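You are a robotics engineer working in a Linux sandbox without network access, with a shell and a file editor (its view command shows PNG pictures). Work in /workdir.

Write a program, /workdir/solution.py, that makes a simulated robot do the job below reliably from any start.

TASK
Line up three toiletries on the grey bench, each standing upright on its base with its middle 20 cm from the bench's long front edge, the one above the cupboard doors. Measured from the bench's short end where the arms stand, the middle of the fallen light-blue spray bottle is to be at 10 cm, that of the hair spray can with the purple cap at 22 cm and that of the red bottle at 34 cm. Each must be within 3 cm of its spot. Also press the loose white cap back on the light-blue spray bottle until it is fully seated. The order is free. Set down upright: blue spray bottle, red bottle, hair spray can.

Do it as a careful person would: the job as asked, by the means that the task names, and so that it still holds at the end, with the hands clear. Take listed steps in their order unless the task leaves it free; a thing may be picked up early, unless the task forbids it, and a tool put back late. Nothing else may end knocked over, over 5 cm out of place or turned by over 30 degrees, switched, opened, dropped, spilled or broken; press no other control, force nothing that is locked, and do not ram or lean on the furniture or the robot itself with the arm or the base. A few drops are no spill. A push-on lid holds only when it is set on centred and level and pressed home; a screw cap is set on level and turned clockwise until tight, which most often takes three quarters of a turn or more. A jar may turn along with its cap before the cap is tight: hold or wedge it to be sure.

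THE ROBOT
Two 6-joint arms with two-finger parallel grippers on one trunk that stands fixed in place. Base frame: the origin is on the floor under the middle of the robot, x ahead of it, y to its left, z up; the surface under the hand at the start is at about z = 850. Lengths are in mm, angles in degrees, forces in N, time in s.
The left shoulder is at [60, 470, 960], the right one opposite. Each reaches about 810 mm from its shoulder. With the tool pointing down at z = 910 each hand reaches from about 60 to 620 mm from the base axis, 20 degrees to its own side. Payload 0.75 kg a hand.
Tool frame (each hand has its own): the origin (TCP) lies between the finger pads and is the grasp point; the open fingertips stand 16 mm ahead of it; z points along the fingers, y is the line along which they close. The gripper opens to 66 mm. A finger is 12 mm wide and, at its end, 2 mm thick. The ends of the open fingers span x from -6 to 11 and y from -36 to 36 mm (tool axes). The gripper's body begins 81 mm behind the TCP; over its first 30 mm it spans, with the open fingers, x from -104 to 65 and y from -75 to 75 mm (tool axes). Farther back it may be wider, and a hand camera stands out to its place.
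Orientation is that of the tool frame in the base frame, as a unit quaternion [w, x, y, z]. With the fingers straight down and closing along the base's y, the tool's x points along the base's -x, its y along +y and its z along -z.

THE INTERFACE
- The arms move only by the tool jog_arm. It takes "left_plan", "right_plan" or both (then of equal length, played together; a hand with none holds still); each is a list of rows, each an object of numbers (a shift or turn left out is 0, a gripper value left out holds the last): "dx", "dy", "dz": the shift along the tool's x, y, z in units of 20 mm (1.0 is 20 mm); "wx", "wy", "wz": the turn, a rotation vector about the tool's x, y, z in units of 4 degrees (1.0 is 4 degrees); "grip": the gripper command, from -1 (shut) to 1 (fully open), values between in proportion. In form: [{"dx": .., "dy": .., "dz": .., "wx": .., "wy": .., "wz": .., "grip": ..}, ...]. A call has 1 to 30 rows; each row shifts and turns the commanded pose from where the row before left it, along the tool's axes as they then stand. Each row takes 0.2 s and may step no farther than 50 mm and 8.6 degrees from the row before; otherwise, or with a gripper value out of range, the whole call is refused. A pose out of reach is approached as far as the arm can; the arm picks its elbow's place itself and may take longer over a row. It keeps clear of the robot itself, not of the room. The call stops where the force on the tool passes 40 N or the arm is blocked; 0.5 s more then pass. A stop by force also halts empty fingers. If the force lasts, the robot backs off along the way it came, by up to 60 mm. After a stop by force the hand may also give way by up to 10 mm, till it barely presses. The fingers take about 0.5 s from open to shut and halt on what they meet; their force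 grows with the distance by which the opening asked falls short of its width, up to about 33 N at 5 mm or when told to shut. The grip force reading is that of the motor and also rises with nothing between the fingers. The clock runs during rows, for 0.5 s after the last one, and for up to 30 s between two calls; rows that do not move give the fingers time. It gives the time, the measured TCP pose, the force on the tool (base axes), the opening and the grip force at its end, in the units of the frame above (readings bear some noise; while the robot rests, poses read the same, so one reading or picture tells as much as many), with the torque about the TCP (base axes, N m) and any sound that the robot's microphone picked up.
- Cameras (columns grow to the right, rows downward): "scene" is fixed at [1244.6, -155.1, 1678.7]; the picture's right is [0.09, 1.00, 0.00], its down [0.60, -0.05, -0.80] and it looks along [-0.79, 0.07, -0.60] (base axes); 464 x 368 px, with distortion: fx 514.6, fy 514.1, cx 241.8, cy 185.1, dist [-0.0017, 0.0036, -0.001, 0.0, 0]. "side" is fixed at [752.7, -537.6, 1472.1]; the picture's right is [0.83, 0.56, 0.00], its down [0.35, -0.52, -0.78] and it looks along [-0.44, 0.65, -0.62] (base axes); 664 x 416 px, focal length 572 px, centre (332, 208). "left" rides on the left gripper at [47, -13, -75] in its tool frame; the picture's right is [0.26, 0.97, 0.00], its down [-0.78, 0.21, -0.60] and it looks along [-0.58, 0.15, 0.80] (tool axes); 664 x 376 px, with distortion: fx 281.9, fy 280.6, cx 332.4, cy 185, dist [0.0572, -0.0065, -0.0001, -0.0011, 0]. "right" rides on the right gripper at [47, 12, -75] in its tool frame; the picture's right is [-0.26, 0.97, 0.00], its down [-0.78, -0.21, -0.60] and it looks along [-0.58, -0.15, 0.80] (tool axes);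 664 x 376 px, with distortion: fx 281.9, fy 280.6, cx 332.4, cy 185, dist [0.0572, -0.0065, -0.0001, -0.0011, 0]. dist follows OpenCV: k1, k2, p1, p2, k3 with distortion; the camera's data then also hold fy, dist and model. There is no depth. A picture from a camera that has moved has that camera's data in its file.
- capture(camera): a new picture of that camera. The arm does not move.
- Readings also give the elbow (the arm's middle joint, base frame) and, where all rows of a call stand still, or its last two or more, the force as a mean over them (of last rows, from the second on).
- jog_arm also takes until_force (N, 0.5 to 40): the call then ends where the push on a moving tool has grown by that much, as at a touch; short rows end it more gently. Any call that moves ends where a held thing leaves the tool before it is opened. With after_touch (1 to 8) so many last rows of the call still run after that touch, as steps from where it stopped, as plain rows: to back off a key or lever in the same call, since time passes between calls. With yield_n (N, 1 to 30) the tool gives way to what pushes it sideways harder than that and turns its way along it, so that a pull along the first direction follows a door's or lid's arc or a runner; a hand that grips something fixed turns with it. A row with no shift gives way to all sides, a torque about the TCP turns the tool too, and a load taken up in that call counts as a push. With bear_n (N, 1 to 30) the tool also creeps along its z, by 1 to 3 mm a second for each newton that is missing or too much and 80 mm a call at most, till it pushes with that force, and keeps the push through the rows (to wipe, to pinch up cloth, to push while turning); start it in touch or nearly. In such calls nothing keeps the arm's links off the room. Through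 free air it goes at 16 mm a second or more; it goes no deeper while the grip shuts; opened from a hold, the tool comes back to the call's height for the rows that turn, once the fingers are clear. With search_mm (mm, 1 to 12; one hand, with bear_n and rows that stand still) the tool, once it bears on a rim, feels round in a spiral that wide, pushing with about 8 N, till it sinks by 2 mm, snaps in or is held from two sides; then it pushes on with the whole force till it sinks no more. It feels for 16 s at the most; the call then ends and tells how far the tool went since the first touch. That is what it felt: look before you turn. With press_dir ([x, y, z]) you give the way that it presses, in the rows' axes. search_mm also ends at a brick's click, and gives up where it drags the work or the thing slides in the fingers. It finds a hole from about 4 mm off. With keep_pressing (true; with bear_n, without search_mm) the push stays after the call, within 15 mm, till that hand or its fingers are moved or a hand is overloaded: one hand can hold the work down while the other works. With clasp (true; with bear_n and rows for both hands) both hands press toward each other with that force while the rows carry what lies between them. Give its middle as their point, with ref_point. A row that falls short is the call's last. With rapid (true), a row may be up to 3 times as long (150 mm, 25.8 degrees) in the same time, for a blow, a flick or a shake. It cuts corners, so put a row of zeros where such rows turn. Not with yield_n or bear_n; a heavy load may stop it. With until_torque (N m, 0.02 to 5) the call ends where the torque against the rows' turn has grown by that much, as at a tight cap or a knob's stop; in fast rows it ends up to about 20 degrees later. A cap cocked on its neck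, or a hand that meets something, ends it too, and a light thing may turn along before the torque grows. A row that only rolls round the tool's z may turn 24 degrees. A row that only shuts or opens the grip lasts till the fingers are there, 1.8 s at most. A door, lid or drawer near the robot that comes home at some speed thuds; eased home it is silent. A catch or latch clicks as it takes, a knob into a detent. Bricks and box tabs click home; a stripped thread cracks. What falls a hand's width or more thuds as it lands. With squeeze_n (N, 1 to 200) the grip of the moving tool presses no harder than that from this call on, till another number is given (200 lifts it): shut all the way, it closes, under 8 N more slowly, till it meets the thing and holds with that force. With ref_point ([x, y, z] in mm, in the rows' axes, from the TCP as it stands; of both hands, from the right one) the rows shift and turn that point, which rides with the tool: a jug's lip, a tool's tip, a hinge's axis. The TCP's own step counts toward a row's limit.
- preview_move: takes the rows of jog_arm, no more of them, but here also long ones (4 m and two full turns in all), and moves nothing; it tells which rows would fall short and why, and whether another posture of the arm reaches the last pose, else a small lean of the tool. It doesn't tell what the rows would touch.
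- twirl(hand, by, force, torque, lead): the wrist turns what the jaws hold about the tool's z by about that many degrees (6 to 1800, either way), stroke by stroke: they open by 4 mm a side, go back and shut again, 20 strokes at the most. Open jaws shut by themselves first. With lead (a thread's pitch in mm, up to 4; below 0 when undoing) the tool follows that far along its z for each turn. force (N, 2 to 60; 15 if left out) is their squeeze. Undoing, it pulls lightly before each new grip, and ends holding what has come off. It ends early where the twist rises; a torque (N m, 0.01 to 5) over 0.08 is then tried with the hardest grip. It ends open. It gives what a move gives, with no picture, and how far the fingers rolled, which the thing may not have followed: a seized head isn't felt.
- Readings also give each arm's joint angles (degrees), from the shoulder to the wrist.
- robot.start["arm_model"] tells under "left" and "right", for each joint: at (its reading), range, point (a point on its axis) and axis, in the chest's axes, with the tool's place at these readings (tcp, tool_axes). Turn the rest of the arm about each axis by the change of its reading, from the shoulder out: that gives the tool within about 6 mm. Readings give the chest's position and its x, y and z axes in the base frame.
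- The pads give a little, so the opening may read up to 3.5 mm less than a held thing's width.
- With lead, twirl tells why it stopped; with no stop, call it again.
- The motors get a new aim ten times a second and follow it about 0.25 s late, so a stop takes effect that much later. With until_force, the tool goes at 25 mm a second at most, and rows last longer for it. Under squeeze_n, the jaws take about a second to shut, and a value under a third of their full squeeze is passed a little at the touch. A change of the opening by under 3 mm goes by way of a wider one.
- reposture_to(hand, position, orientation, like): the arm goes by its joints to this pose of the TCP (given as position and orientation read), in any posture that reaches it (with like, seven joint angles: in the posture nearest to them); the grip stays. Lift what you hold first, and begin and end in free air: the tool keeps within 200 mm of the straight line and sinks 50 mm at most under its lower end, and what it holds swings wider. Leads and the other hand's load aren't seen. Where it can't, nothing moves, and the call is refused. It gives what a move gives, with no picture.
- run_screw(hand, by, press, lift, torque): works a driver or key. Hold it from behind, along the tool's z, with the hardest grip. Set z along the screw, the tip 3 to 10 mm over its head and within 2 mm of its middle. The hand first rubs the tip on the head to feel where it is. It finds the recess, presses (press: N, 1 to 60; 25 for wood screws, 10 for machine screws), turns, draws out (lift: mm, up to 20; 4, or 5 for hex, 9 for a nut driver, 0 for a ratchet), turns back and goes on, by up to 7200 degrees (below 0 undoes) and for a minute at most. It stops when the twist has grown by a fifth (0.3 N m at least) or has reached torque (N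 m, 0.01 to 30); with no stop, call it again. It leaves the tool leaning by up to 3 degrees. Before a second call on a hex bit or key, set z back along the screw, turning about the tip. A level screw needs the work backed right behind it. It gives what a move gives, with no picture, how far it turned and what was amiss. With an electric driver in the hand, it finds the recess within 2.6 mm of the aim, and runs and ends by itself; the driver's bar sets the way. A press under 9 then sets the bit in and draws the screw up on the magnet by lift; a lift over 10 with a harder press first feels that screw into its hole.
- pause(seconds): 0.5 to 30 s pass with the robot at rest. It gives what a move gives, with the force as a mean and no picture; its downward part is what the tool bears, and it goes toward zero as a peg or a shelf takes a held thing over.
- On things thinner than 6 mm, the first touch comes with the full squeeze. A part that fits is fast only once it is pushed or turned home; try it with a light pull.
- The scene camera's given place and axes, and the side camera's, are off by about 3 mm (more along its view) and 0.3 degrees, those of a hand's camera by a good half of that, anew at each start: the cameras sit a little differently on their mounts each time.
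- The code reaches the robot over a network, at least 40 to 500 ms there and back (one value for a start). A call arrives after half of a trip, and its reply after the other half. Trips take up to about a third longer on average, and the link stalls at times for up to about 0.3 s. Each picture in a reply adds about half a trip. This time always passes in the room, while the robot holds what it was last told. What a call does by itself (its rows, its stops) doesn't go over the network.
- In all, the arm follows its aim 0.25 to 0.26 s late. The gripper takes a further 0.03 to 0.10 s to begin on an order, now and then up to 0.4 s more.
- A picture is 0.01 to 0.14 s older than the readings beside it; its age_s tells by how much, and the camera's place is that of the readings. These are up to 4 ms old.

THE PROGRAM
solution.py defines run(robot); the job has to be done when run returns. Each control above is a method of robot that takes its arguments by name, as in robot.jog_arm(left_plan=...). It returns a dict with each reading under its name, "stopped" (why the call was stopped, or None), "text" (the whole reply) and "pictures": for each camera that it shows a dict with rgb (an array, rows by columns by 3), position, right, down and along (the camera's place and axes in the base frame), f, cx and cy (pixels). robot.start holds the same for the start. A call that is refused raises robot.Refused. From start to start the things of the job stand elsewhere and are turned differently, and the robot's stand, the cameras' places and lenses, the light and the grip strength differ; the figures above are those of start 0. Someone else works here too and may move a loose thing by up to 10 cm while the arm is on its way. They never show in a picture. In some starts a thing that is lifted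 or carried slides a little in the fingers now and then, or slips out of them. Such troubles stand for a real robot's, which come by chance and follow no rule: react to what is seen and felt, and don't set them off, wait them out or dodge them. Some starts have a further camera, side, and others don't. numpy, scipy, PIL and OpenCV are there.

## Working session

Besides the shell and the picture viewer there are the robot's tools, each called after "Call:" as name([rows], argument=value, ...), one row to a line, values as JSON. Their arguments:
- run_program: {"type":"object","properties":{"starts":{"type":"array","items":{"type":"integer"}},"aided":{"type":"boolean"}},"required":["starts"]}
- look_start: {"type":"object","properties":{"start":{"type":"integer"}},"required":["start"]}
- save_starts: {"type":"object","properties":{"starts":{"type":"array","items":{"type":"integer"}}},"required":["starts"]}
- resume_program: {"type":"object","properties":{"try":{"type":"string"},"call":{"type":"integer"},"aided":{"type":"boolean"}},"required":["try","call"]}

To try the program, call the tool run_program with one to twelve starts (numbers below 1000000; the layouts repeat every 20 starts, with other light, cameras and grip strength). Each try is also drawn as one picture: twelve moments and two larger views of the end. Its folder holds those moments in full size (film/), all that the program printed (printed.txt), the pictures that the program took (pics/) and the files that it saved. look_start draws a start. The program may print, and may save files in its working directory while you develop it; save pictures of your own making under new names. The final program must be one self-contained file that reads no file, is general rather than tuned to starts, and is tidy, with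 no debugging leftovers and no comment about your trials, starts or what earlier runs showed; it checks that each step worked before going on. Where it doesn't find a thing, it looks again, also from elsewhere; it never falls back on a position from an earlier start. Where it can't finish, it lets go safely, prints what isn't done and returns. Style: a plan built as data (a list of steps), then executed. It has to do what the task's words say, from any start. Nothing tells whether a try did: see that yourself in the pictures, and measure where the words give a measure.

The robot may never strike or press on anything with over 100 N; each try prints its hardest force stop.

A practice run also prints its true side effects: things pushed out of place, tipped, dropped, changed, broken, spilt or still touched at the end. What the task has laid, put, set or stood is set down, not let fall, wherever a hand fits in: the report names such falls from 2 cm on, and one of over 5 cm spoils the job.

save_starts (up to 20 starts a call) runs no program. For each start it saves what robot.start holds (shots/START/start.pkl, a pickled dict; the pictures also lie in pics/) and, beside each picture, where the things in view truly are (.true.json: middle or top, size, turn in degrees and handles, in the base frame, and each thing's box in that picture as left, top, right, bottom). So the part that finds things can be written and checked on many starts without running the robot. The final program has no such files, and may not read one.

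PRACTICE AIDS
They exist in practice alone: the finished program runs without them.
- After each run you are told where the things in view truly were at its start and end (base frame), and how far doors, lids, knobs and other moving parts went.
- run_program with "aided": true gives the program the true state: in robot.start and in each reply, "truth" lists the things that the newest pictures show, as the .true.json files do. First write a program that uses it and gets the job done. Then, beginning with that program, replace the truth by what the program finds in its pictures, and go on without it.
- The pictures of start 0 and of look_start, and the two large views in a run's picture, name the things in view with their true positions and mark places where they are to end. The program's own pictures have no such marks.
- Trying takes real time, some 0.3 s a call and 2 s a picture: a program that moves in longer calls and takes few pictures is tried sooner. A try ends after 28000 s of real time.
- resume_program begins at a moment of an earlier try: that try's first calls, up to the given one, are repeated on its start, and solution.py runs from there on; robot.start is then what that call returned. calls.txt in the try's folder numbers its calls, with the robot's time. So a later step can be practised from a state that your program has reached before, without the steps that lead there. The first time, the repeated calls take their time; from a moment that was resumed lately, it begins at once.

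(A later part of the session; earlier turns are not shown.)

```bash
cd /workdir; cat dev/p3_vision.py
```

```text
# ---------------------------------------------------------------- pictures

class View:
    """One picture, its camera, and the parts of the robot that may hide things in it."""

    def __init__(self, picture, robot_parts, tool=None):
        self.rgb = np.asarray(picture["rgb"], np.float32)[..., :3] / 255
        self.focal = np.array([picture["f"], picture.get("fy", picture["f"])])
        self.centre = np.array([picture["cx"], picture["cy"]])
        self.distortion = np.array(picture.get("dist", np.zeros(5)), float)
        axes = np.column_stack([picture["right"], picture["down"], picture["along"]])
        self.given = make_pose(Rotation.from_matrix(axes).as_matrix(), picture["position"])
        self.expected = self.given.copy()
        self.pose = self.given.copy()
        self.robot_parts = robot_parts
        self.read_tool = tool
        self.doubt = np.array([0.3] * 3 + [3.5] * 3 if tool is None else [3.5] * 3 + [7.0] * 3)
        self.tolerance = 1.2 if tool is None else 2.0
        self.colours = self.sort_colours()

    def sort_colours(self):
        hue, saturation, value = cv2.split(cv2.cvtColor(cv2.GaussianBlur(self.rgb, (0, 0), 0.7), cv2.COLOR_RGB2HSV))

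        def tint(middle, width, least, darkest):
            return (ramp(np.abs(wrap(hue - middle)), width + 8, width) * ramp(saturation, least, least + 0.13)
                    * ramp(value, darkest, 1.6 * darkest))

        white = ramp(saturation, 0.36, 0.24) * ramp(value, 0.12, 0.22)
        purple = tint(276, 16, 0.24, 0.07)
        red = tint(6, 12, 0.5, 0.09)
        return {"red": red, "purple": purple, "blue": tint(201, 9, 0.24, 0.22), "white": white,
                "bright": white * value, "print": np.maximum(white, purple),
                "gloss": np.maximum(red, ramp(value, 0.55, 0.7))}

    @property
    def eye(self):
        return self.pose[:3, 3]

    @property
    def tool(self):
        """Where the hand that carries this camera truly is, as far as the fit tells."""
        return self.pose @ inverse(self.given) @ self.read_tool

    def project(self, points):
        """Pixels of the points; those behind the camera land far outside."""
        local = (points - self.eye) @ self.pose[:3, :3]
        depth = np.maximum(local[..., 2], 1e-3)
        x, y = np.clip(local[..., 0] / depth, -2, 2), np.clip(local[..., 1] / depth, -2, 2)
        k1, k2, p1, p2, k3 = self.distortion
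        r2 = x * x + y * y
        radial = 1 + r2 * (k1 + r2 * (k2 + r2 * k3))
        bent = np.stack([x * radial + 2 * p1 * x * y + p2 * (r2 + 2 * x * x),
                         y * radial + p1 * (r2 + 2 * y * y) + 2 * p2 * x * y], axis=-1)
        return np.where(local[..., 2:] > 10.0, bent * self.focal + self.centre, -1e4)

    def frames(self, pixels, border=2.0):
        height, width = self.rgb.shape[:2]
        return np.all((pixels > border) & (pixels < (width - 1 - border, height - 1 - border)), axis=-1)

    @staticmethod
    def sample(image, pixels):
        flat = pixels.reshape(-1, 2).astype(np.float32)
        rows = np.resize(flat, (len(flat) // 1024 + 1, 1024, 2))
        values = cv2.remap(image, rows, None, cv2.INTER_LINEAR, borderMode=cv2.BORDER_REPLICATE)
        return values.reshape((-1,) + image.shape[2:])[:len(flat)].reshape(pixels.shape[:-1] + image.shape[2:])

    def shows(self, points, things=(), skin=0.0):
        """Which points lie in the picture with neither the robot nor one of the things in front."""
        clear = self.frames(self.project(points))
        points = points + skin * unit(self.eye - points)
        for_robot = apply(self.expected @ inverse(self.pose), points)
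        for pose, hull in self.robot_parts:
            local = inverse(pose)
            margin = 1.5 if gap(pose, self.expected)[0] < 120 else 5.0
            clear &= ~hull.hides(apply(local, self.expected[:3, 3]), apply(local, for_robot), margin)
        for thing in things:
            clear &= ~thing.hides(self.eye, points, 1.0)
        return clear


PALE = ("white", "print", "gloss")
Outline = namedtuple("Outline", "points pixels normals lengths colours")


def visible_outline(view, thing, others):
    """Points on the thing's outline in the view, each with its outward direction in the picture."""
    starts, ends, inner, colours = thing.shape.outline(apply(inverse(thing.pose), view.eye))
    points = apply(thing.pose, (starts + ends) / 2)
    pixels = view.project(points)
    along = view.project(apply(thing.pose, ends)) - view.project(apply(thing.pose, starts))
    lengths = np.linalg.norm(along, axis=1)
    normals = unit(along[:, ::-1] * (1, -1))
    normals *= np.sign(np.sum(normals * (pixels - view.project(apply(thing.pose, inner))), axis=1))[:, None]
    keep = (colours != "none") & (lengths > 0.3) & (lengths < 200) & view.shows(points, others)
    keep &= ~thing.hides(view.eye, points, -0.8)
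    colours = colours if thing.upright else np.where(colours == "bright", "white", colours)
    return Outline(points[keep], pixels[keep], normals[keep], lengths[keep], colours[keep])


def edge_strength(view, outline, pixels):
    """How much the picture at the pixels (outline points first) looks like that part of the outline."""
    normals = outline.normals.reshape((-1,) + (1,) * (pixels.ndim - 2) + (2,))
    along = normals[..., ::-1] * (1, -1)
    inner, outer = (sum(view.sample(view.rgb, pixels + side * normals + t * along) for t in (-1.2, 0, 1.2)) / 3
                    for side in (-1.0, 1.0))
    change = np.linalg.norm(inner - outer, axis=-1) / (0.1 + (inner + outer).mean(axis=-1) / 2)
    fitting = np.zeros(change.shape)
    sheen = np.clip(3.0 * view.focal[0] / np.linalg.norm(outline.points - view.eye, axis=1), 2.2, 9.0)
    for colour in set(outline.colours):
        mine = outline.colours == colour
        inside, outside, deeper = (view.sample(view.colours[colour], (pixels + side * normals)[mine])
                                   for side in (-2.2, 2.2, -sheen.reshape(normals.shape[:-1] + (1,))))
        if colour == "bright":
            fitting[mine] = ramp(inside - outside, 0.0, 0.08) * ramp(inside, 0.25, 0.4)
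        elif colour in PALE:
            fitting[mine] = 0.6 * inside
        else:
            fitting[mine] = np.clip(1.5 * (np.maximum(inside, 0.4 * deeper) - outside), 0.0, 1.0)
    return change, fitting * view.frames(pixels)


def find_edges(view, outline, reach):
    """For each outline point the offset (px) to the likeliest edge, and the trust in it."""
    step = 0.5 if reach < 6 else 1.0
    offsets = np.arange(-reach - step, reach + 1.5 * step, step)
    change, fitting = edge_strength(view, outline, outline.pixels[:, None] + offsets[:, None] * outline.normals[:, None])
    before, here, after = change[:, :-2], change[:, 1:-1], change[:, 2:]
    trust = ramp(here, 0.04, 0.25) * fitting[:, 1:-1] * ((here >= before) & (here > after))
    best = np.argmax(trust * (1 + here) * np.exp(-(offsets[1:-1] / reach) ** 2), axis=1)
    at = np.arange(len(best)), best
    fine = 0.5 * (before[at] - after[at]) / np.minimum(before[at] - 2 * here[at] + after[at], -1e-6)
    return offsets[1:-1][best] + step * np.clip(fine, -0.5, 0.5), trust[at]


def support(view, thing, others):
    """The share of the visible outline that lies on an edge, and that outline's length in pixels."""
    outline = visible_outline(view, thing, others)
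    if len(outline.points) < 6:
        return 0.0, 0.0
    offsets, trust = find_edges(view, outline, 3.0)
    weights = outline.lengths * np.where(np.isin(outline.colours, PALE), 0.4, 1.0)
    hits = ramp(trust, 0.05, 0.4) * np.exp(-(offsets / view.tolerance) ** 2)
    return float(hits @ weights / weights.sum()), float(outline.lengths.sum())


class Match(namedtuple("Match", "pose share length")):
    """How well a pose agrees with some views: the share of its outline on edges, and how much of it shows."""

    @property
    def evidence(self):
        """Above zero where the pictures speak for the pose, below where against it, zero where they hide it."""
        return (self.share - 0.4) * self.length


def match(views, thing, others):
    shares, lengths = np.array([support(view, thing, others) for view in views]).T
    lengths = np.minimum(lengths, 150.0)
    return Match(thing.pose.copy(), shares @ lengths / max(lengths.sum(), 40.0), lengths.sum())


RESTING_DOUBT = np.array([0.02, 0.02, 40.0, 30.0, 30.0, 0.5])
LOOSE_DOUBT = np.array([8.0, 8.0, 8.0, 12.0, 12.0, 12.0])


def fit(views, things, others=(), reaches=(8, 6, 4, 3, 2.5), doubts=None, cameras=True):
    """Move the things, and the cameras within their doubt, until the outlines lie on the edges."""
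    bodies = list(things) + list(views)
    pivots = [np.array([0, 0, t.shape.height / 2]) for t in things] + [np.zeros(3)] * len(views)
    priors = [t.pose.copy() for t in things] + [v.expected if cameras else v.pose.copy() for v in views]
    doubts = list(doubts or [RESTING_DOUBT if t.resting else LOOSE_DOUBT for t in things])
    doubts += [v.doubt if cameras else np.full(6, 1e-3) for v in views]
    stiffness = np.concatenate(doubts) ** -2.0
    for reach in reaches:
        centres = [apply(body.pose, pivot) for body, pivot in zip(bodies, pivots)]
        rows, offsets, weights = [], [], []
        for v, view in enumerate(views, len(things)):
            for t, thing in enumerate(things):
                outline = visible_outline(view, thing, [o for o in (*things, *others) if o is not thing])
                if len(outline.points) < 6:
                    continue
                offset, trust = find_edges(view, outline, reach)
                slope = np.sum((view.project(outline.points[:, None] + 0.1 * np.eye(3)) - outline.pixels[:, None])
                               * outline.normals[:, None], axis=-1) / 0.1
                row = np.zeros((len(slope), 6 * len(bodies)))
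                for index, sign in ((t, 1), (v, -1)):
                    lever = np.radians(np.cross(outline.points - centres[index], slope))
                    row[:, 6 * index:6 * index + 6] = sign * np.hstack([lever, slope])
                rows.append(row)
                offsets.append(offset)
                weights.append(trust * outline.lengths * min(0.25, 80.0 / outline.lengths.sum()))
        if not rows:
            return
        rows, offsets, weights = np.vstack(rows), np.concatenate(offsets), np.concatenate(weights)
        drift = np.concatenate([np.r_[rotation_vector(body.pose[:3, :3] @ prior[:3, :3].T), centre - apply(prior, pivot)]
                                for body, prior, pivot, centre in zip(bodies, priors, pivots, centres)])
        step = np.zeros(len(drift))
        for scale in (reach, reach / 2, reach / 3, reach / 4, reach / 4):
            robust = weights / (1 + ((offsets - rows @ step) / scale) ** 2) ** 2 / max(1.0, reach / 4) ** 2
            step = np.linalg.solve(rows.T @ (robust[:, None] * rows) + np.diag(stiffness),
                                   rows.T @ (robust * offsets) - stiffness * drift)
        for body, centre, change in zip(bodies, centres, step.reshape(-1, 6)):
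            body.pose = shifted(turned(body.pose, rotation(change[:3]), centre), change[3:])


def picture_shifts(view, things, others, span, count=1):
    """The best shifts (px) of the things' outlines over the picture, each with its score."""
    stride = max(1.5, span / 18.0)
    line = np.arange(-span, span + 0.1, stride)
    shifts = np.stack(np.meshgrid(line, line), axis=-1)
    scores = np.zeros(shifts.shape[:2])
    for thing in things:
        outline = visible_outline(view, thing, [o for o in (*things, *others) if o is not thing])
        if len(outline.points) < 6:
            continue
        outline = Outline(*(field[::math.ceil(len(outline.points) / 70)] for field in outline))
        change, fitting = edge_strength(view, outline, outline.pixels[:, None, None] + shifts)
        scores += np.tensordot(np.minimum(outline.lengths, 8.0), ramp(change, 0.04, 0.25) * fitting, 1)
    scores = cv2.GaussianBlur(scores, (0, 0), 0.9) * np.exp(-0.4 * np.sum(shifts ** 2, axis=-1) / span ** 2)
    peaks = scores >= cv2.dilate(scores, np.ones((5, 5)))
    return shifts[peaks][np.argsort(-scores[peaks])[:count]]


def swing_camera(view, shift):
    """Turn the camera so that what it sees moves by the shift (px)."""
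    turn = turn_between(unit(np.r_[shift / view.focal, 1.0]), UP)
    view.pose = view.pose @ make_pose(turn, np.zeros(3))


# ---------------------------------------------------------------- finding things

SEARCH_X, SEARCH_Y = (200.0, 800.0), (-400.0, 220.0)


def colour_scores(view, thing, origins, axis):
    """For each base point: the thing's colour on its band, less that beside it. A standing cap shows by its top."""
    by_top = thing.shape is CAP and axis[2] > 0.9
    on_axis = origins[:, None] + np.outer([thing.shape.height] if by_top else np.linspace(*thing.band, 6), axis)
    across = unit(np.cross(on_axis[:, :1] - view.eye, axis))
    if by_top:
        around = np.radians(np.arange(0, 360, 40))[:, None]
        ring = thing.shape.radius * (np.cos(around) * across + np.sin(around) * np.cross(axis, across))
        inner, outer = on_axis + 0.65 * ring, on_axis + 1.45 * ring
    else:
        inner = np.concatenate([on_axis + s * 0.6 * thing.shape.thin * across for s in (-1, 0, 1)], axis=1)
        beyond = origins[:, None] + np.outer([-28.0, thing.shape.height + 28.0], axis)
        beside = [on_axis + s * (thing.shape.radius + 9) * across for s in (-1, 1)]
        outer = np.concatenate(beside + [beyond] * 2, axis=1)
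    inside, outside = (view.sample(view.colours[thing.colour], view.project(points)) for points in (inner, outer))
    if thing.shape is CAP:
        inside = inside.min(axis=1) if by_top else inside.mean(axis=1)
        scores = 3.0 * (inside - np.sort(outside, axis=1)[:, -3:].mean(axis=1))
    else:
        scores = inside.mean(axis=1) - 0.7 * outside.mean(axis=1)
    return scores * view.frames(view.project(on_axis.mean(axis=1)))


def candidate_poses(views, thing, lying):
    """The likeliest ways for the thing to stand, or to lie, on the bench, from its colour alone: (score, pose)."""
    stride, yaws = (8.0, np.arange(0, 360, 15)) if lying else (4.0, [0])
    x, y = (v.ravel() for v in np.meshgrid(np.arange(*SEARCH_X, stride), np.arange(*SEARCH_Y, stride)))
    scores = np.zeros((len(yaws), len(x)))
    for view in views:
        spread = cv2.dilate(view.colours[thing.colour], np.ones((5, 5)))
        for row, yaw in zip(scores, yaws):
            base = thing.lying(0, 0, yaw) if lying else thing.standing(0, 0)
            origins = np.column_stack([x, y, np.zeros(len(x))]) + base[:3, 3]
            near = view.sample(spread, view.project(origins + np.mean(thing.band) * base[:3, 2])) > 0.3
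            if near.any():
                row[near] += np.maximum(colour_scores(view, thing, origins[near], base[:3, 2]), 0.0)
    found = []
    for _ in range(4 if thing.shape is CAP else 2):
        turn, place = np.unravel_index(np.argmax(scores), scores.shape)
        if scores[turn, place] < 0.15:
            break
        turns = (0, 180) if lying else [0] if thing.shape.round else range(0, 180, 30)
        found += [(scores[turn, place], (thing.lying if lying else thing.standing)(x[place], y[place], yaws[turn] + more))
                  for more in turns]
        scores[:, np.hypot(x - x[place], y - y[place]) < 30] = 0.0
    return found


def neck_contrast(views, thing, others, heights):
    """How much brighter than beside it the pictures are at these heights on the thing's axis."""
    neck, found = np.array([thing.at(height) for height in heights]), []
    for view in views:
        across = 24.0 * unit(np.cross(neck - view.eye, thing.axis))
        middle, left, right = (view.sample(view.colours["bright"], view.project(neck + s * across)) for s in (0, 1, -1))
        found += list((middle - np.maximum(left, right))[view.shows(neck, [thing, *others], skin=14.0)])
    return np.mean(found) if found else 0.05


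def end_shading(views, thing, others, height):
    """How unevenly shaded one end of the cap is; the open end is much more so than the closed one."""
    around = np.radians(np.arange(0, 360, 20))
    disc = apply(thing.pose, [(r * math.cos(a), r * math.sin(a), height) for r in (5.0, 11.0) for a in around])
    outward, found = unit(thing.at(height) - thing.middle), [(0.125, 5.0)]
    for view in views:
        toward = view.eye - thing.at(height)
        width = 2 * thing.shape.radius * view.focal[0] * (toward @ outward) / (toward @ toward)
        if width > 5.0 and view.shows(disc, others).all():
            shade = view.sample(view.rgb, view.project(disc)).mean(axis=1)
            found.append((shade.std() / shade.mean(), width))
    return np.average(np.array(found)[:, 0], weights=np.array(found)[:, 1])


def wrong_end(views, thing, others):
    """Toward 1 where the pictures show the thing's top at its base, toward 0 where they show it in place."""
    if thing.colour == "blue":
        top, base = (neck_contrast(views, thing, others, heights) for heights in ((150, 158, 174), (-12, -20, -34)))
        return ramp(top - base, 0.15, -0.15)
    if thing.shape is CAP and not thing.upright:
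        top, base = (end_shading(views, thing, others, height) for height in (thing.shape.height, 0.0))
        return ramp(base - top, 0.05, -0.05)
    return 0.0


def search(views, thing, others):
    """Look for a thing all over the bench, standing or lying. Gives the best match."""
    best = Match(None, 0.0, 1e3)
    before = [view.pose.copy() for view in views]
    believed = [thing.pose] if thing.pose is not None and thing.resting else []
    candidates = candidate_poses(views, thing, lying=False) + candidate_poses(views, thing, lying=True)
    least = (0.25 if thing.shape is CAP else 0.6) * max((score for score, _ in candidates), default=0.0)
    for pose in believed + [pose for score, pose in candidates if score > least]:
        trial = thing.copy_at(pose)
        trial.resting = True
        fit(views, [trial], others, reaches=(7, 5, 4, 3, 2.5, 2.5))
        found = match(views, trial, others)
        unlikely = 0.0 if trial.upright else 0.12 if thing.shape is CAP else 0.04
        found = found._replace(share=found.share - unlikely - 0.25 * wrong_end(views, trial, others))
        free = all(other.distance(np.array([trial.middle]))[0] > trial.shape.thin / 2 for other in others)
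        if free and found.evidence > best.evidence:
            best = found
        for view, camera in zip(views, before):
            view.pose = camera.copy()
    return best


def follow_in_hand_view(view, things, others=()):
    """Settle a hand camera's true pose on things whose places are about known; the first one counts most."""
    poses = [thing.pose.copy() for thing in things]
    doubts = [np.array([0.02, 0.02, 0.1 if t.shape.round and t.upright else 4.0, 2.5, 2.5, 0.5]) for t in things]
    view.pose = view.expected.copy()
    span = 12.0 + 10.0 * view.doubt[0]
    starts = list(picture_shifts(view, things[:1], [*things[1:], *others], span, 2)) + [np.zeros(2)]
    if len(things) > 1:
        starts += list(picture_shifts(view, things, others, span))
    best = -1.0, view.expected.copy(), poses
    for shift in starts:
        view.pose = view.expected.copy()
        swing_camera(view, shift)
        for thing, pose in zip(things, poses):
            thing.pose = pose.copy()
        fit([view], things, others, reaches=(14, 10, 8, 6, 4, 3, 2.5), doubts=doubts)
        found = [support(view, t, [o for o in (*things, *others) if o is not t]) for t in things]
        score = sum(share * min(length, 250.0) * (1.0 if i else 3.0) for i, (share, length) in enumerate(found))
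        if score > best[0]:
            best = score, view.pose.copy(), [thing.pose.copy() for thing in things]
    view.pose = best[1]
    for thing, pose in zip(things, best[2]):
        thing.pose = pose


def follow_held(views, thing, others, doubt, span):
    """The best match for a held thing, which may have slid in the fingers; the cameras stay as they are."""
    start, found = thing.pose.copy(), []
    starts = [-share * thing.shape.height * thing.axis for share in (0.0, 0.07, 0.14, 0.21)]
    for view in views:
        scale = np.linalg.norm(thing.middle - view.eye) / view.focal[0]
        starts += [view.pose[:3, :2] @ shift * scale for shift in picture_shifts(view, [thing], others, span / scale)]
    for shift in starts:
        thing.pose = shifted(start, shift)
        near = views[0].read_tool is not None
        fit(views, [thing], others, reaches=(16, 12, 9, 6, 4, 3, 3) if near else (6, 5, 4, 3, 2.5),
            doubts=[doubt], cameras=False)
        found.append(match(views, thing, others))
    return max(found, key=lambda one: one.evidence - 0.3 * gap(one.pose, start)[0])


# ---------------------------------------------------------------- the bench

def tints(colours):
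    return colours / (colours.sum(axis=-1, keepdims=True) + 0.02)


def first_edge(view, things, origin, outward, along, stretch):
    """Going outward from origin past all the things, the first long straight edge: (distance, slant)."""
    outermost = max((end - origin) @ outward for t in things for end in (t.at(0.0), t.at(t.shape.height)))
    lengthwise, across = np.arange(*stretch, 5.0), outermost + np.arange(-24.0, 300.0, 1.0)
    points = origin + lengthwise[:, None, None] * along + across[:, None] * outward
    colours = cv2.blur(view.sample(view.rgb, view.project(points)), (3, 1))
    shown = view.shows(points[:, ::6].reshape(-1, 3), things).reshape(len(lengthwise), -1)
    shown = cv2.erode(np.repeat(shown, 6, axis=1).astype(np.uint8), np.ones((1, 13))) > 0
    if shown[:, :30].sum() < 100:
        return None
    grey = np.median(tints(colours[:, :30][shown[:, :30]]), axis=0)
    inner, outer = np.roll(colours, 3, axis=1), np.roll(colours, -3, axis=1)
    shown &= np.linalg.norm(tints(np.roll(colours, 10, axis=1)) - grey, axis=-1) < 0.06
    change = np.where(shown, np.linalg.norm(inner - outer, axis=-1) / (inner.mean(axis=-1) + 0.05), np.nan)
    slants, lows, means = np.arange(-5.0, 5.1, 0.5), [], []
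    for slant in slants:
        offsets = np.round(lengthwise * math.tan(math.radians(slant))).astype(int)
        lined = np.sort([np.roll(row, -offset) for row, offset in zip(change, offsets)], axis=0)
        counts = np.isfinite(lined).sum(axis=0)
        lows.append(np.where(counts >= 20, lined[(0.3 * counts).astype(int), np.arange(len(across))], 0.0))
        means.append(np.nansum(np.sqrt(lined), axis=0) / np.maximum(counts, 20) / (1 + (slant / 12.0) ** 2))
    strong = np.flatnonzero(np.max(lows, axis=0)[30:-30] > 0.14) + 30
    if not len(strong):
        return None
    nearby = np.array(means)[:, strong[0]:strong[0] + 12]
    turn, step = np.unravel_index(np.argmax(nearby), nearby.shape)
    return across[strong[0] + step], slants[turn]


class Bench:
    """The bench top: its front corner at the arms' end, and the other things that lie on it."""

    WORK_DEPTH = 470.0
    CELL = 4.0
    CLUTTER_HEIGHT = 35.0

    def __init__(self, corner, yaw):
        self.pose = make_pose(about_z(yaw) @ np.diag([1.0, -1.0, 1.0]), (*corner, BENCH_Z))
        self.clutter_distance = np.full((1, 1), 1e3)

    def spot(self, from_end, from_front):
        return apply(self.pose, (from_end, from_front, 0.0))

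    def measure(self, points):
        """Distances from the short end and from the front edge, and the height above the top."""
        return apply(inverse(self.pose), points)

    def find_clutter(self, views, things):
        """Mark the coloured patches in the working strip that belong to none of the known things."""
        ends, fronts = np.meshgrid(np.arange(0, 640, self.CELL), np.arange(0, self.WORK_DEPTH, self.CELL), indexing="ij")
        points = apply(self.pose, np.stack([ends, fronts, np.full(ends.shape, 15.0)], axis=-1)).reshape(-1, 3)
        seen, plain = np.zeros(len(points), bool), np.zeros(len(points), bool)
        for view in views:
            shown = view.shows(points, things)
            if shown.sum() < 500:
                continue
            tint = tints(view.sample(cv2.GaussianBlur(view.rgb, (0, 0), 1.0), view.project(points)))
            seen |= shown
            plain |= shown & (np.linalg.norm(tint - np.median(tint[shown], axis=0), axis=1) < 0.06)
        taken = seen & ~plain & (fronts.ravel() > 25) & (ends.ravel() > 20)
        for thing in things:
            taken &= thing.distance(points) > 6.0
        taken = cv2.morphologyEx(taken.reshape(ends.shape).astype(np.uint8), cv2.MORPH_OPEN, np.ones((4, 4)))
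        self.clutter_distance = np.minimum(cv2.distanceTransform(1 - taken, cv2.DIST_L2, 5), 250.0) * self.CELL

    def distance(self, points):
        """How far the points keep from the clutter and from the back of the bench, where tall things stand."""
        end, front, height = self.measure(points).T
        rows, columns = self.clutter_distance.shape
        beside = self.clutter_distance[np.clip(end / self.CELL, 0, rows - 1).astype(int),
                                       np.clip(front / self.CELL, 0, columns - 1).astype(int)]
        clutter = np.hypot(beside, np.maximum(height - self.CLUTTER_HEIGHT, 0.0)) + 4.0
        back = np.maximum(np.maximum(self.WORK_DEPTH + 20.0 - front, -20.0 - end), height - 280.0)
        return np.minimum(clutter, back)


def agreed_edge(edges):
    """The middle one of the views' findings (the inner one of two), with the slant of those near it."""
    edges = np.array(sorted(edge for edge in edges if edge)).reshape(-1, 2)
    if not len(edges):
        return None
    return np.median(edges[np.abs(edges[:, 0] - edges[(len(edges) - 1) // 2, 0]) < 8], axis=0)


def find_bench(views, things):
    """The bench from its front edge and its short end, or None if they don't show."""
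    origin = np.append(np.mean([thing.middle[:2] for thing in things], axis=0), BENCH_Z)
    x, y = np.eye(3)[:2]
    front = agreed_edge(first_edge(view, things, origin, y, x, (-80, 320)) for view in views)
    if front is None:
        return None
    end = agreed_edge(first_edge(view, things, origin, -x, y, (front[0] - 380, front[0] - 10)) for view in views)
    if end is None:
        return None
    yaw = (front[1] + end[1]) / 2
    return Bench((origin + about_z(yaw) @ (-end[0], front[0], 0.0))[:2], yaw)
```

```bash
cd /workdir; cat dev/p4_plan.py dev/p5_arm.py
```

```text
# ---------------------------------------------------------------- choosing grasps and places

SPOTS = {"spray": (100.0, 200.0), "can": (220.0, 200.0), "red": (340.0, 200.0)}
MIDDLE_OF_ROW = (160.0, 200.0)
CLOSE_ENOUGH = 17.0
BACK_OFF = 60.0
LIFT = 30.0
CAP_HOVER = 52.0
UNDONE_COST = 200.0
DETOUR_COST = 7.0

Hold = namedtuple("Hold", "pitch height cost spins")
Transfer = namedtuple("Transfer", "cost hand grasp posture end_posture target")
Move = namedtuple("Move", "thing spot yaw lying", defaults=(None, None, False))  # no spot: the cap goes on
Step = namedtuple("Step", "action move")

ALL_ROUND = dict.fromkeys(range(0, 360, 15), 0.0)
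ACROSS_THIN = {side + turn: abs(turn) / 5.0 for side in (0, 180) for turn in (-15, 0, 15)}
ACROSS_WIDE = {90: 0.0, 270: 0.0}
HOLDS = {
    "spray": [Hold(pitch, height, cost + pitch / 80, ALL_ROUND)
              for pitch in (0, 10, 25, 45) for height, cost in ((82, 0.0), (94, 0.0), (108, 2.5))],
    "can": [Hold(pitch, height, cost + abs(pitch - 35) / 40, ALL_ROUND)
            for pitch in (5, 20, 35, 50) for height, cost in ((86, 0.0), (100, 1.5))],
    "red": [Hold(pitch, height, cost + abs(pitch - 35) / 40, ACROSS_THIN)
            for pitch in (10, 22, 35, 50) for height, cost in ((96, 0.0), (110, 1.0), (125, 4.0))]
           + [Hold(pitch, 153, 22.0, ACROSS_WIDE) for pitch in (0, 15, 30, 50)],
    "cap": [Hold(pitch, 33, abs(pitch - 72) / 10, ALL_ROUND) for pitch in (30, 36, 45, 56, 64, 72, 80)],
}
# Further holds for a lying thing, good only for laying it down elsewhere.
SHIFTING_HOLDS = {key: [Hold(pitch, height, 3.0 + abs(pitch) / 20, spins)
                        for pitch in (-45, -30, -15, 0, 25, 45) for height in heights]
                  for key, heights, spins in (("spray", (50, 72, 112), ALL_ROUND), ("can", (60, 90), ALL_ROUND),
                                              ("red", (30, 153), ACROSS_WIDE), ("cap", (25,), ALL_ROUND))}


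def backed_off(tool, distance=BACK_OFF):
    return shifted(tool, -distance * tool[:3, 2])


def moved(thing, move):
    return thing.copy_at((thing.lying if move.lying else thing.standing)(*move.spot[:2], move.yaw or 0.0))


def shortfall(value, enough, scale):
    return (np.maximum(enough - value, 0.0) / scale) ** 2


class Stances:
    """Many tool poses at one place, each with a cost for reach and for nearness to things."""

    def __init__(self, arms, bench, own, tools, rise):
        """tools: (hand, tool pose, cost, label). The hand has to back off from each and to rise by rise."""
        hands, self.tools, labels, postures, costs, points = [], [], [], [], [], [np.empty((0, 3))]
        for hand, tool, cost, label in tools:
            arm, idle = arms[hand].kin, [other for name, other in arms.items() if name != hand]
            around = [backed_off(tool), shifted(tool, rise * UP)]
            spare = min(arm.spare_reach(pose) for pose in [tool] + around)
            if spare < 8.0:
                continue
            for q in arm.postures(tool, 6.0):
                near = [arm.nearest_posture(pose, q, 5.0) for pose in around]
                if any(other is None or np.abs(other - q).max() > 40 for other in near):
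                    continue
                links, fingers = arm.points(q, FULL_OPENING)
                swept = np.vstack([links, fingers, *arm.points(near[0], FULL_OPENING)])
                room = min(*(body.distance(swept).min() for body in [bench, *idle]), links[:, 2].min() - BENCH_Z + 8.0,
                           min(thing.distance(links).min() for thing in own) + 15.0)
                if room < 12.0:
                    continue
                joint_room = min(np.minimum(p - arm.limits[:, 0], arm.limits[:, 1] - p).min() for p in [q] + near)
                costs.append(cost + shortfall(room, 36.0, 9.0) + shortfall(spare, 45.0, 12.0)
                             + shortfall(joint_room, 20.0, 8.0) + shortfall(abs(q[4]), 25.0, 9.0)
                             + shortfall(-abs(q[3]), -100.0, 30.0))
                for column, value in zip((hands, self.tools, labels, postures, points),
                                         (hand, tool, label, q, swept[swept[:, 2] < BENCH_Z + 230.0])):
                    column.append(value)
        self.hands, self.base_costs, self.rooms = np.array(hands, str), np.array(costs), {}
        self.labels, self.postures = np.reshape(labels, (-1, 2)), np.reshape(postures, (-1, 6))
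        self.points = np.vstack(points).astype(np.float32)
        self.owners = np.repeat(np.arange(len(costs)), [len(some) for some in points[1:]])

    def room(self, thing):
        """How far each stance keeps from the thing, where that is near."""
        name = thing.name, thing.pose.tobytes()
        if name not in self.rooms:
            ends, margin = np.array([thing.at(0.0), thing.at(thing.shape.height)]), thing.shape.radius + 36.0
            near = np.all((self.points > ends.min(axis=0) - margin) & (self.points < ends.max(axis=0) + margin), axis=1)
            self.rooms[name] = np.full(len(self.base_costs), 1e3)
            np.minimum.at(self.rooms[name], self.owners[near], thing.distance(self.points[near]))
        return self.rooms[name]

    def costs(self, obstacles):
        room = np.min([self.room(thing) for thing in obstacles], axis=0)
        return np.where(room < 9.0, np.inf, self.base_costs + shortfall(room, 36.0, 7.0))


class Planner:
    """Finds the order of the moves, and for each the hand and the grasp."""

    def __init__(self, arms, bench):
        self.arms, self.bench, self.cache = arms, bench, {}

    def goal(self, key):
        return self.bench.spot(*SPOTS[key])

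    def in_place(self, key, thing, tolerance=CLOSE_ENOUGH):
        return key in SPOTS and thing.upright and np.linalg.norm((thing.middle - self.goal(key))[:2]) < tolerance

    def grasps(self, key, thing):
        """Tool poses on the thing, from above if it lies, with the fingertips clear of the bench."""
        for index, hold in enumerate(HOLDS[key] + ([] if thing.upright else SHIFTING_HOLDS[key])):
            spins = hold.spins
            if not thing.upright:
                above = round(heading(-thing.pose[2, :2]))
                spins = {above + lean: abs(lean) / 8.0 for lean in (-14, -7, 0, 7, 14)} if thing.shape.round else spins
            for spin, cost in spins.items():
                tool = thing.pose @ make_pose(aim(spin, hold.pitch), (0.0, 0.0, hold.height))
                tips = apply(tool, [(x, y, 16.0) for x in (-6, 7) for y in (-35, 35)])
                lack = BENCH_Z + 5.0 - tips[:, 2].min()
                if lack > 0:
                    if lack > -9.0 * tool[2, 2]:
                        continue
                    tool = backed_off(tool, lack / -tool[2, 2])
                for hand in self.arms:
                    yield hand, tool, hold.cost + cost, (index, spin)

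    def picks(self, key, thing):
        name = key, thing.pose.tobytes()
        if name not in self.cache:
            self.cache[name] = Stances(self.arms, self.bench, [thing], self.grasps(key, thing), LIFT)
        return self.cache[name]

    def places(self, key, thing, spot, under):
        name = key, "to", spot.tobytes()
        if name not in self.cache:
            tools = [(hand, make_pose(aim(yaw, hold.pitch), spot + hold.height * UP), 0.0, (index, yaw))
                     for hand in self.arms for index, hold in enumerate(HOLDS[key]) for yaw in ALL_ROUND
                     if not under or hold.pitch > 50]
            own = [thing.copy_at(make_pose(np.eye(3), spot)), *under]
            self.cache[name] = Stances(self.arms, self.bench, own, tools, CAP_HOVER if under else LIFT)
        return self.cache[name]

    def pairs(self, move, picks, places):
        """The picks and places that are one and the same grasp, with the wrist's swing and the thing's turn."""
        name = id(picks), id(places), move.yaw
        if name not in self.cache:
            first, second = picks.labels, places.labels
            i, j = np.nonzero((first[:, :1] == second[:, 0]) & (picks.hands[:, None] == places.hands))
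            yaws = second[j, 1] - first[i, 1]
            wanted = yaws if move.yaw is None else 0.0 if move.lying else move.yaw
            keep = np.abs(wrap(2 * (yaws - wanted))) < (2 if move.lying else 16)
            i, j, yaws = i[keep], j[keep], yaws[keep]
            swing = np.abs(picks.postures[i] - places.postures[j])[:, [3, 5]].max(axis=1)
            self.cache[name] = i, j, (swing / 90.0) ** 2, yaws
        return self.cache[name]

    def transfer(self, things, move):
        """The best way to make the move, or None."""
        thing, others = things[move.thing], [other for key, other in things.items() if key != move.thing]
        picks = self.picks(move.thing, thing)
        pick_costs = picks.costs(others)
        if not np.isfinite(pick_costs).any():
            return None
        under = [things["spray"]] if move.spot is None else []
        after = thing.copy_at(under[0].pose @ make_pose(np.eye(3), CAP_SEAT * UP)) if under else moved(thing, move)
        beside = [other for other in others if other not in under]
        if any(other.distance(after.spine).min() < thing.shape.radius + 12.0 for other in beside):
            return None
        base = after.at(0.0)
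        places = self.picks(move.thing, after) if move.lying else self.places(move.thing, thing, base, under)
        i, j, swing, yaws = self.pairs(move, picks, places)
        costs = pick_costs[i] + places.costs(beside)[j] + swing
        if not np.isfinite(costs).any():
            return None
        best = np.argmin(costs)
        i, j = i[best], j[best]
        return Transfer(costs[best], picks.hands[i], inverse(thing.pose) @ picks.tools[i], picks.postures[i],
                        places.postures[j], after.pose if move.lying else make_pose(about_z(yaws[best]), base))

    def resting_spots(self, things, key):
        """Free places, well inside the bench's edges, where a thing may stand for a while."""
        others = [other for name, other in things.items() if name != key]
        here = things[key].middle
        grid = np.array([self.bench.spot(end, front) for end in range(60, 420, 20) for front in range(60, 380, 20)])
        room = np.min([other.distance(grid + 20 * UP) for other in others] + [self.bench.distance(grid)], axis=0)
        taken = np.min([np.linalg.norm(grid - self.goal(name), axis=1) for name in SPOTS if name != key], axis=0)
        reach = np.linalg.norm(grid - self.arms["right"].kin.shoulder, axis=1)
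        costs = (shortfall(room, 110.0, 25.0) + shortfall(taken, 110.0, 25.0) + shortfall(-reach, -660.0, 30.0)
                 + np.linalg.norm(grid - here, axis=1) / 150.0)
        spots = []
        for index in np.argsort(costs):
            if len(spots) < 4 and room[index] > 50 and all(np.linalg.norm(grid[index] - spot) > 70 for spot in spots):
                spots.append(grid[index])
        return spots

    def detours(self, things):
        """Moves that make room, or that put a thing where it is easier to take."""
        for key, thing in things.items():
            spots = self.resting_spots(things, key)
            yield from (Move(key, spot, yaw) for spot in spots
                        for yaw in ([None] if thing.shape.round else range(0, 180, 30)))
            for spot in [] if thing.upright else [*spots[:3], self.bench.spot(*MIDDLE_OF_ROW)]:
                for yaw in range(0, 360, 45):
                    move = Move(key, spot, yaw, lying=True)
                    spine = moved(thing, move).spine
                    if min(self.bench.measure(spine)[:, :2].min(), self.bench.distance(spine).min()) > 45.0:
                        yield move

    def cheapest(self, things, detours, count, known):
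        """The cost and the moves of the best way on, with at most so many of the detours."""
        state = count, *(thing.pose.round(1).tobytes() for thing in things.values())
        if state in known:
            return known[state]
        undone = [key for key, thing in things.items() if not self.in_place(key, thing)]
        moves = [(Move(key, self.goal(key)), 0) for key in undone if key != "cap"]
        if "cap" in undone and "spray" not in undone:
            moves.append((Move("cap"), 0))
        if undone and count:
            moves += [(move, 1) for move in detours
                      if move.thing in things and not (move.lying and things[move.thing].upright)]
        best = UNDONE_COST * len(undone), []
        for move, detour in moves:
            transfer = detour * DETOUR_COST < best[0] and self.transfer(things, move)
            if not transfer or transfer.cost + detour * DETOUR_COST >= best[0]:
                continue
            after = {key: moved(thing, move) if key == move.thing else thing for key, thing in things.items()
                     if key != move.thing or move.spot is not None}
            cost, rest = self.cheapest(after, detours, count - detour, known)
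            cost += transfer.cost + detour * DETOUR_COST
            if cost < best[0]:
                best = cost, [move] + rest
        known[state] = best
        return best

    def plan(self, things):
        """The steps that are left to do, as far as a way is found."""
        self.cache.clear()
        cost, moves = self.cheapest(things, [], 0, {})
        detours = list(self.detours(things))
        if cost > 3 * DETOUR_COST:
            cost, moves = self.cheapest(things, [move for move in detours if not move.lying], 1, {})
        if cost > 9 * DETOUR_COST:
            cost, moves = self.cheapest(things, detours, 2, {})
        return [Step(action, move) for move in moves
                for action in (("pick", "press_on", "check_cap") if move.spot is None
                               else ("pick", "set_down", "check_place"))]


# ---------------------------------------------------------------- moving an arm

class Setback(Exception):
    """A step didn't work or the bench has changed: look again and make a new plan."""


def way_points(kin, start, goal, load):
    """Postures that a path may pass through; with a load, many keep it just above the bench."""
    chance = np.random.default_rng(0)
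    nodes = [start, goal]
    for share in np.linspace(0.0, 1.0, 7):
        q = start + share * (goal - start)
        tool = kin.tool(q)
        inward = unit((kin.shoulder - tool[:3, 3]) * (1, 1, 0))
        level = BENCH_Z + LIFT + 5 - apply(tool, load)[:, 2].min() if len(load) else 0.0
        shifts = [rise * UP + pull * inward for rise, pull in ((level, 0), (60, 30), (130, 40), (220, 80))]
        shifts += [np.append(chance.normal(0.0, 60.0, 2), rise) for rise in (level, level, level, level, 80.0, 160.0)]
        if share in (0.0, 1.0):
            shifts += [rise * UP - back * tool[:3, 2] for rise in (0, 50, 120) for back in (50, 110)] + [50 * UP]
        nodes += [kin.nearest_posture(shifted(tool, shift), q) for shift in shifts]
        nodes.append(np.clip(q + (0, -25, -10, 0, 0, 0), kin.limits[:, 0] + 6, kin.limits[:, 1] - 6))
    return np.array([q for q in nodes if q is not None])


def find_path(nodes, judge):
    """The cheapest way from the first posture to the second; judge(postures) gives clearances and tolls."""
    rooms, tolls = judge(nodes)
    least = min(16.0, rooms[:2].min() - 2.0)
    nodes, tolls = nodes[rooms > least], tolls[rooms > least]
    lengths = np.linalg.norm((nodes[:, None] - nodes) * (9, 8, 6, 2, 3.5, 2), axis=-1)
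    costs, tried = lengths * (1 + np.minimum(tolls[:, None], tolls)) + 40.0, np.zeros(lengths.shape, bool)
    for attempt in range(1000):
        total, before = dijkstra(np.where(np.isfinite(costs), costs, 0.0), indices=0, return_predecessors=True)
        if not np.isfinite(total[1]):
            break
        route = [1]
        while route[0]:
            route.insert(0, before[route[0]])
        fresh = [(i, j) for i, j in zip(route, route[1:]) if not tried[i, j]]
        if not fresh:
            return nodes[route]
        for i, j in fresh:
            rooms, tolls = judge(np.linspace(nodes[i], nodes[j], 2 + int(lengths[i, j] / 20)))
            cost = lengths[i, j] * (1 + tolls.mean()) + 40.0
            costs[i, j] = costs[j, i] = cost if rooms.min() > least else np.inf
            tried[i, j] = tried[j, i] = True
        costs[~tried] *= 1.01
    return None


class Arm:
    """One arm: its readings, the pose it was told to take, and how far its readings are off."""

    FINE = np.array([0.06, 0.12, 0.15, 0.25, 0.25, 0.4])
    JOINT_DOUBT = np.array([1.0, 0.7, 0.6, 2.2, 1.3, 2.5])
    SIGHTING_DOUBT = np.array([0.7] * 3 + [3.0] * 3)

    def __init__(self, robot, hand):
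        self.robot, self.hand = robot, hand
        self.kin = Kinematics(robot.start["arm_model"][hand], robot.start["chest position"])
        self.held, self.in_hand = None, None
        self.offsets, self.unexplained, self.sightings, self.sighted_at = np.zeros(6), np.zeros(6), [], None
        self.take_readings(robot.start)
        self.command = self.reading.copy()

    def take_readings(self, reply):
        w, x, y, z = reply[self.hand + "_orientation"]
        self.reading = make_pose(Rotation.from_quat([x, y, z, w]).as_matrix(), reply[self.hand + "_position"])
        self.posture = np.array(reply[self.hand + "_joint angles"])[Kinematics.MOVING]
        self.opening = reply[self.hand + "_opening"]
        self.error = self.error_at(self.posture)
        if self.held:
            self.held.pose = self.tool @ self.in_hand

    @property
    def tool(self):
        """Where the hand truly is, as far as the pictures have shown."""
        return displaced(self.reading, self.error)

    @property
    def grip_height(self):
        """How far from its base the held thing is gripped."""
        return -self.in_hand[:3, 3] @ self.in_hand[:3, 2]

    def sighted(self, tool):
        """Take in where the hand was seen, and explain what can be by offsets of the joints."""
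        self.error, self.sighted_at = difference(tool, self.reading), self.reading.copy()
        self.sightings = [(q, error) for q, error in self.sightings if np.abs(q - self.posture).max() > 25]
        self.sightings.append((self.posture, self.error))
        rows = np.vstack([self.kin.jacobian(q) / self.SIGHTING_DOUBT[:, None] for q, _ in self.sightings])
        errors = np.concatenate([error / self.SIGHTING_DOUBT for _, error in self.sightings])
        self.offsets = np.linalg.solve(rows.T @ rows + np.diag(self.JOINT_DOUBT ** -2.0), rows.T @ errors)
        self.unexplained = self.error - self.kin.jacobian(self.posture) @ self.offsets

    def strangeness(self, q):
        """From 0 where the hand was last sighted to 1 far from there."""
        distance, angle = (1e3, 0.0) if self.sighted_at is None else gap(self.kin.tool(q), self.sighted_at)
        return min(1.0, distance / 250 + angle / 50)

    def error_at(self, q):
        return self.kin.jacobian(q) @ self.offsets + self.unexplained * (1.0 - self.strangeness(q) ** 3)

    @property
    def doubt(self):
        """How far off the hand may be."""
        return np.array([3.0] * 3 + [7.0 if self.sightings else 10.0] * 3) * min(1.0, 0.1 + self.strangeness(self.posture))

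    def distance(self, points):
        """About how far the points keep from this arm."""
        _, fore, tool = self.kin.frames(self.posture)
        joints = [self.kin.shoulder, fore[:3, 3], apply(tool, (0, 0, -200)), apply(tool, (0, 0, -100)), tool[:3, 3]]
        gaps = []
        for a, b, radius in zip(joints, joints[1:], (75.0, 45.0, 100.0, 60.0)):
            share = np.clip((points - a) @ (b - a) / np.sum((b - a) ** 2), 0.0, 1.0)
            gaps.append(np.linalg.norm(points - a - share[:, None] * (b - a), axis=1) - radius)
        return np.min(gaps, axis=0)

    def joints_for(self, pose, near):
        """The joints for a pose as it would be read; just out of reach, the hand leans toward the shoulder."""
        lack = 4.0 - self.kin.spare_reach(pose)
        if lack > 0:
            back = -self.kin.TOOL * pose[:3, 2]
            inward = unit(self.kin.shoulder - pose[:3, 3] - back)
            pose = turned(pose, turn_between(unit(back), unit(back + min(1.5 * lack, 25.0) * inward)), pose[:3, 3])
            pose = shifted(pose, max(3.0 - self.kin.spare_reach(pose), 0.0) * inward)
        q = self.kin.nearest_posture(pose, near, 0.0)
        if q is None:
            raise Setback(f"the {self.hand} arm can't reach its aim")
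        return q

    def friction(self, q, way):
        """How far the command has to lead each joint for it to move that way (0: to rest easily)."""
        tool = self.kin.tool(q)
        lever = np.linalg.norm((apply(tool, (0, 0, -110)) - self.kin.shoulder)[:2]) / 550
        backward = np.array([-0.22, -0.4 - 1.4 * lever, -0.65, -0.25, -0.25, -0.25])
        forward = np.array([0.15, 0.3, 0.05, 0.2, 0.35, 0.2])
        return (forward + backward) / 2 + way * (forward - backward) / 2

    def jog(self, rows, **options):
        reply = self.robot.jog_arm(**{self.hand + "_plan": rows}, **options)
        self.take_readings(reply)
        if reply["stopped"]:
            self.command = self.reading.copy()
        return reply

    def follow(self, postures):
        """Lead the commanded pose through the postures. Tells whether it got to the end."""
        rows = []
        for q in postures:
            for pose in straight_line(self.command, self.kin.tool(q), 45.0, 8.0):
                step = inverse(self.command) @ pose
                values = np.r_[step[:3, 3] / 20, rotation_vector(step[:3, :3]) / 4]
                rows.append(dict(zip(("dx", "dy", "dz", "wx", "wy", "wz"), map(float, values))))
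                self.command = pose
        for first in range(0, len(rows), 30):
            stopped = self.jog(rows[first:first + 30])["stopped"]
            self.check_grip()
            if stopped and self.kin.spare_reach(self.reading) > 60:
                raise Setback(f"the {self.hand} arm was stopped")
            if stopped:
                return False
        return True

    def slide(self, tool, within=1.5, step=8.0, tries=4):
        """Go straight to a pose nearby, pushing each joint through its friction till the readings agree."""
        for _ in range(tries):
            wanted = displaced(tool, -self.error)
            miss = difference(wanted, self.reading)
            if np.linalg.norm(miss * (1.2, 1.2, 1.2, 1.0, 1.0, 0.5)) < within:
                return
            line = [self.joints_for(self.reading, self.posture)]
            for pose in straight_line(self.reading, wanted, step, step / 3):
                line.append(self.joints_for(pose, line[-1]))
            if np.abs(np.diff(line, axis=0)).max() > 60:
                raise Setback(f"the {self.hand} wrist is at a limit")
            lead, postures = self.joints_for(self.command, line[0]) - line[0], []
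            for before, q in zip(line, line[1:]):
                way = np.sign(q - before) * (np.abs(line[-1] - line[0]) > min(within, 2.0) * self.FINE)
                edge = self.friction(q, way)
                resting = np.clip(lead, self.friction(q, -0.6), self.friction(q, 0.6))
                lead = np.where(way == 0, resting, edge + way * np.clip(way * (lead - edge), 0.0, 1.0))
                postures.append(q + lead)
            self.follow(postures + postures[-1:])

    def travel(self, tool, obstacles, like=None, step=30.0):
        """Go to a pose by way of the joints, clear of the obstacles (each has a distance method)."""
        load = apply(self.in_hand, self.held.shape.hull) if self.held else np.empty((0, 3))

        def judge(postures):
            points = np.array([np.vstack([*self.kin.points(q, self.opening), apply(self.kin.tool(q), load)])
                               for q in postures + self.offsets])
            flat = points.reshape(-1, 3)
            gaps = [flat[:, 2] - BENCH_Z + 16.0] + [obstacle.distance(flat) for obstacle in obstacles]
            rooms = np.min(gaps, axis=0).reshape(len(points), -1).min(axis=1)
            drop = points[:, -len(load):, 2].min(axis=1) - BENCH_Z if len(load) else 0.0
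            stretch = shortfall(postures[:, 2], 45.0, 12.0)
            return rooms, shortfall(rooms, 45.0, 9.0) + stretch + 2.0 * ramp(drop, 40.0, 80.0)

        goal = self.joints_for(tool, self.posture if like is None else like)
        goal = self.joints_for(displaced(tool, -self.error_at(goal)), goal)
        for _ in range(4):
            route = find_path(way_points(self.kin, self.posture, goal, load), judge)
            if route is None:
                raise Setback(f"no free way for the {self.hand} arm")
            postures = []
            for a, b in zip(route, route[1:]):
                probes = [self.kin.tool(q) for q in np.linspace(a, b, 9)]
                distance, angle = np.max([gap(p, q) for p, q in zip(probes, probes[1:])], axis=0) * 8
                count = math.ceil(max(distance, 5 * angle, 4 * np.abs(b - a).max(), 1.0) / step)
                way = np.clip(b - a, -1.0, 1.0)
                postures += [q + self.friction(q, way) for q in [*np.linspace(a, b, count + 1)[1:], b]]
            if self.follow(postures):
                if np.abs(self.posture - goal).max() > 45 and abs(goal[4]) > 15:
                    self.take_posture(self.kin.tool(goal), goal)
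                if np.all(np.array(gap(self.reading, self.kin.tool(goal))) < (25.0, 10.0)):
                    return
                self.ease_off()
        raise Setback(f"the {self.hand} arm doesn't get to its aim")

    def take_posture(self, pose, q):
        """Command a pose outright, with the joints near q."""
        x, y, z, w = Rotation.from_matrix(pose[:3, :3]).as_quat().tolist()
        try:
            reply = self.robot.reposture_to(hand=self.hand, position=pose[:3, 3].tolist(), orientation=[w, x, y, z],
                                            like=np.insert(q, 2, 0.0).tolist())
        except self.robot.Refused:
            self.command = self.reading.copy()
            return
        self.take_readings(reply)
        self.command = self.reading.copy() if reply["stopped"] else pose.copy()

    def ease_off(self):
        """Command the pose that the hand has now, so that it presses on nothing."""
        self.take_posture(self.reading, self.posture)

    def press(self, force, rows):
        """Go down until the hand bears on something with this force."""
        reply = self.jog([{"dx": 0.0}] * rows, bear_n=force, press_dir=(-self.tool[2, :3]).tolist())
        self.command = self.reading.copy()
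        self.check_grip()
        return reply

    def open_to(self, opening, rows=1):
        self.jog([{"grip": float(np.clip(2 * opening / FULL_OPENING - 1, -1, 1))}] * rows)

    def check_grip(self):
        if self.held and self.opening < 2 * self.held.shape.thin - 12:
            thing, self.held = self.held, None
            raise Setback(f"the {thing.name} isn't in the fingers")
```

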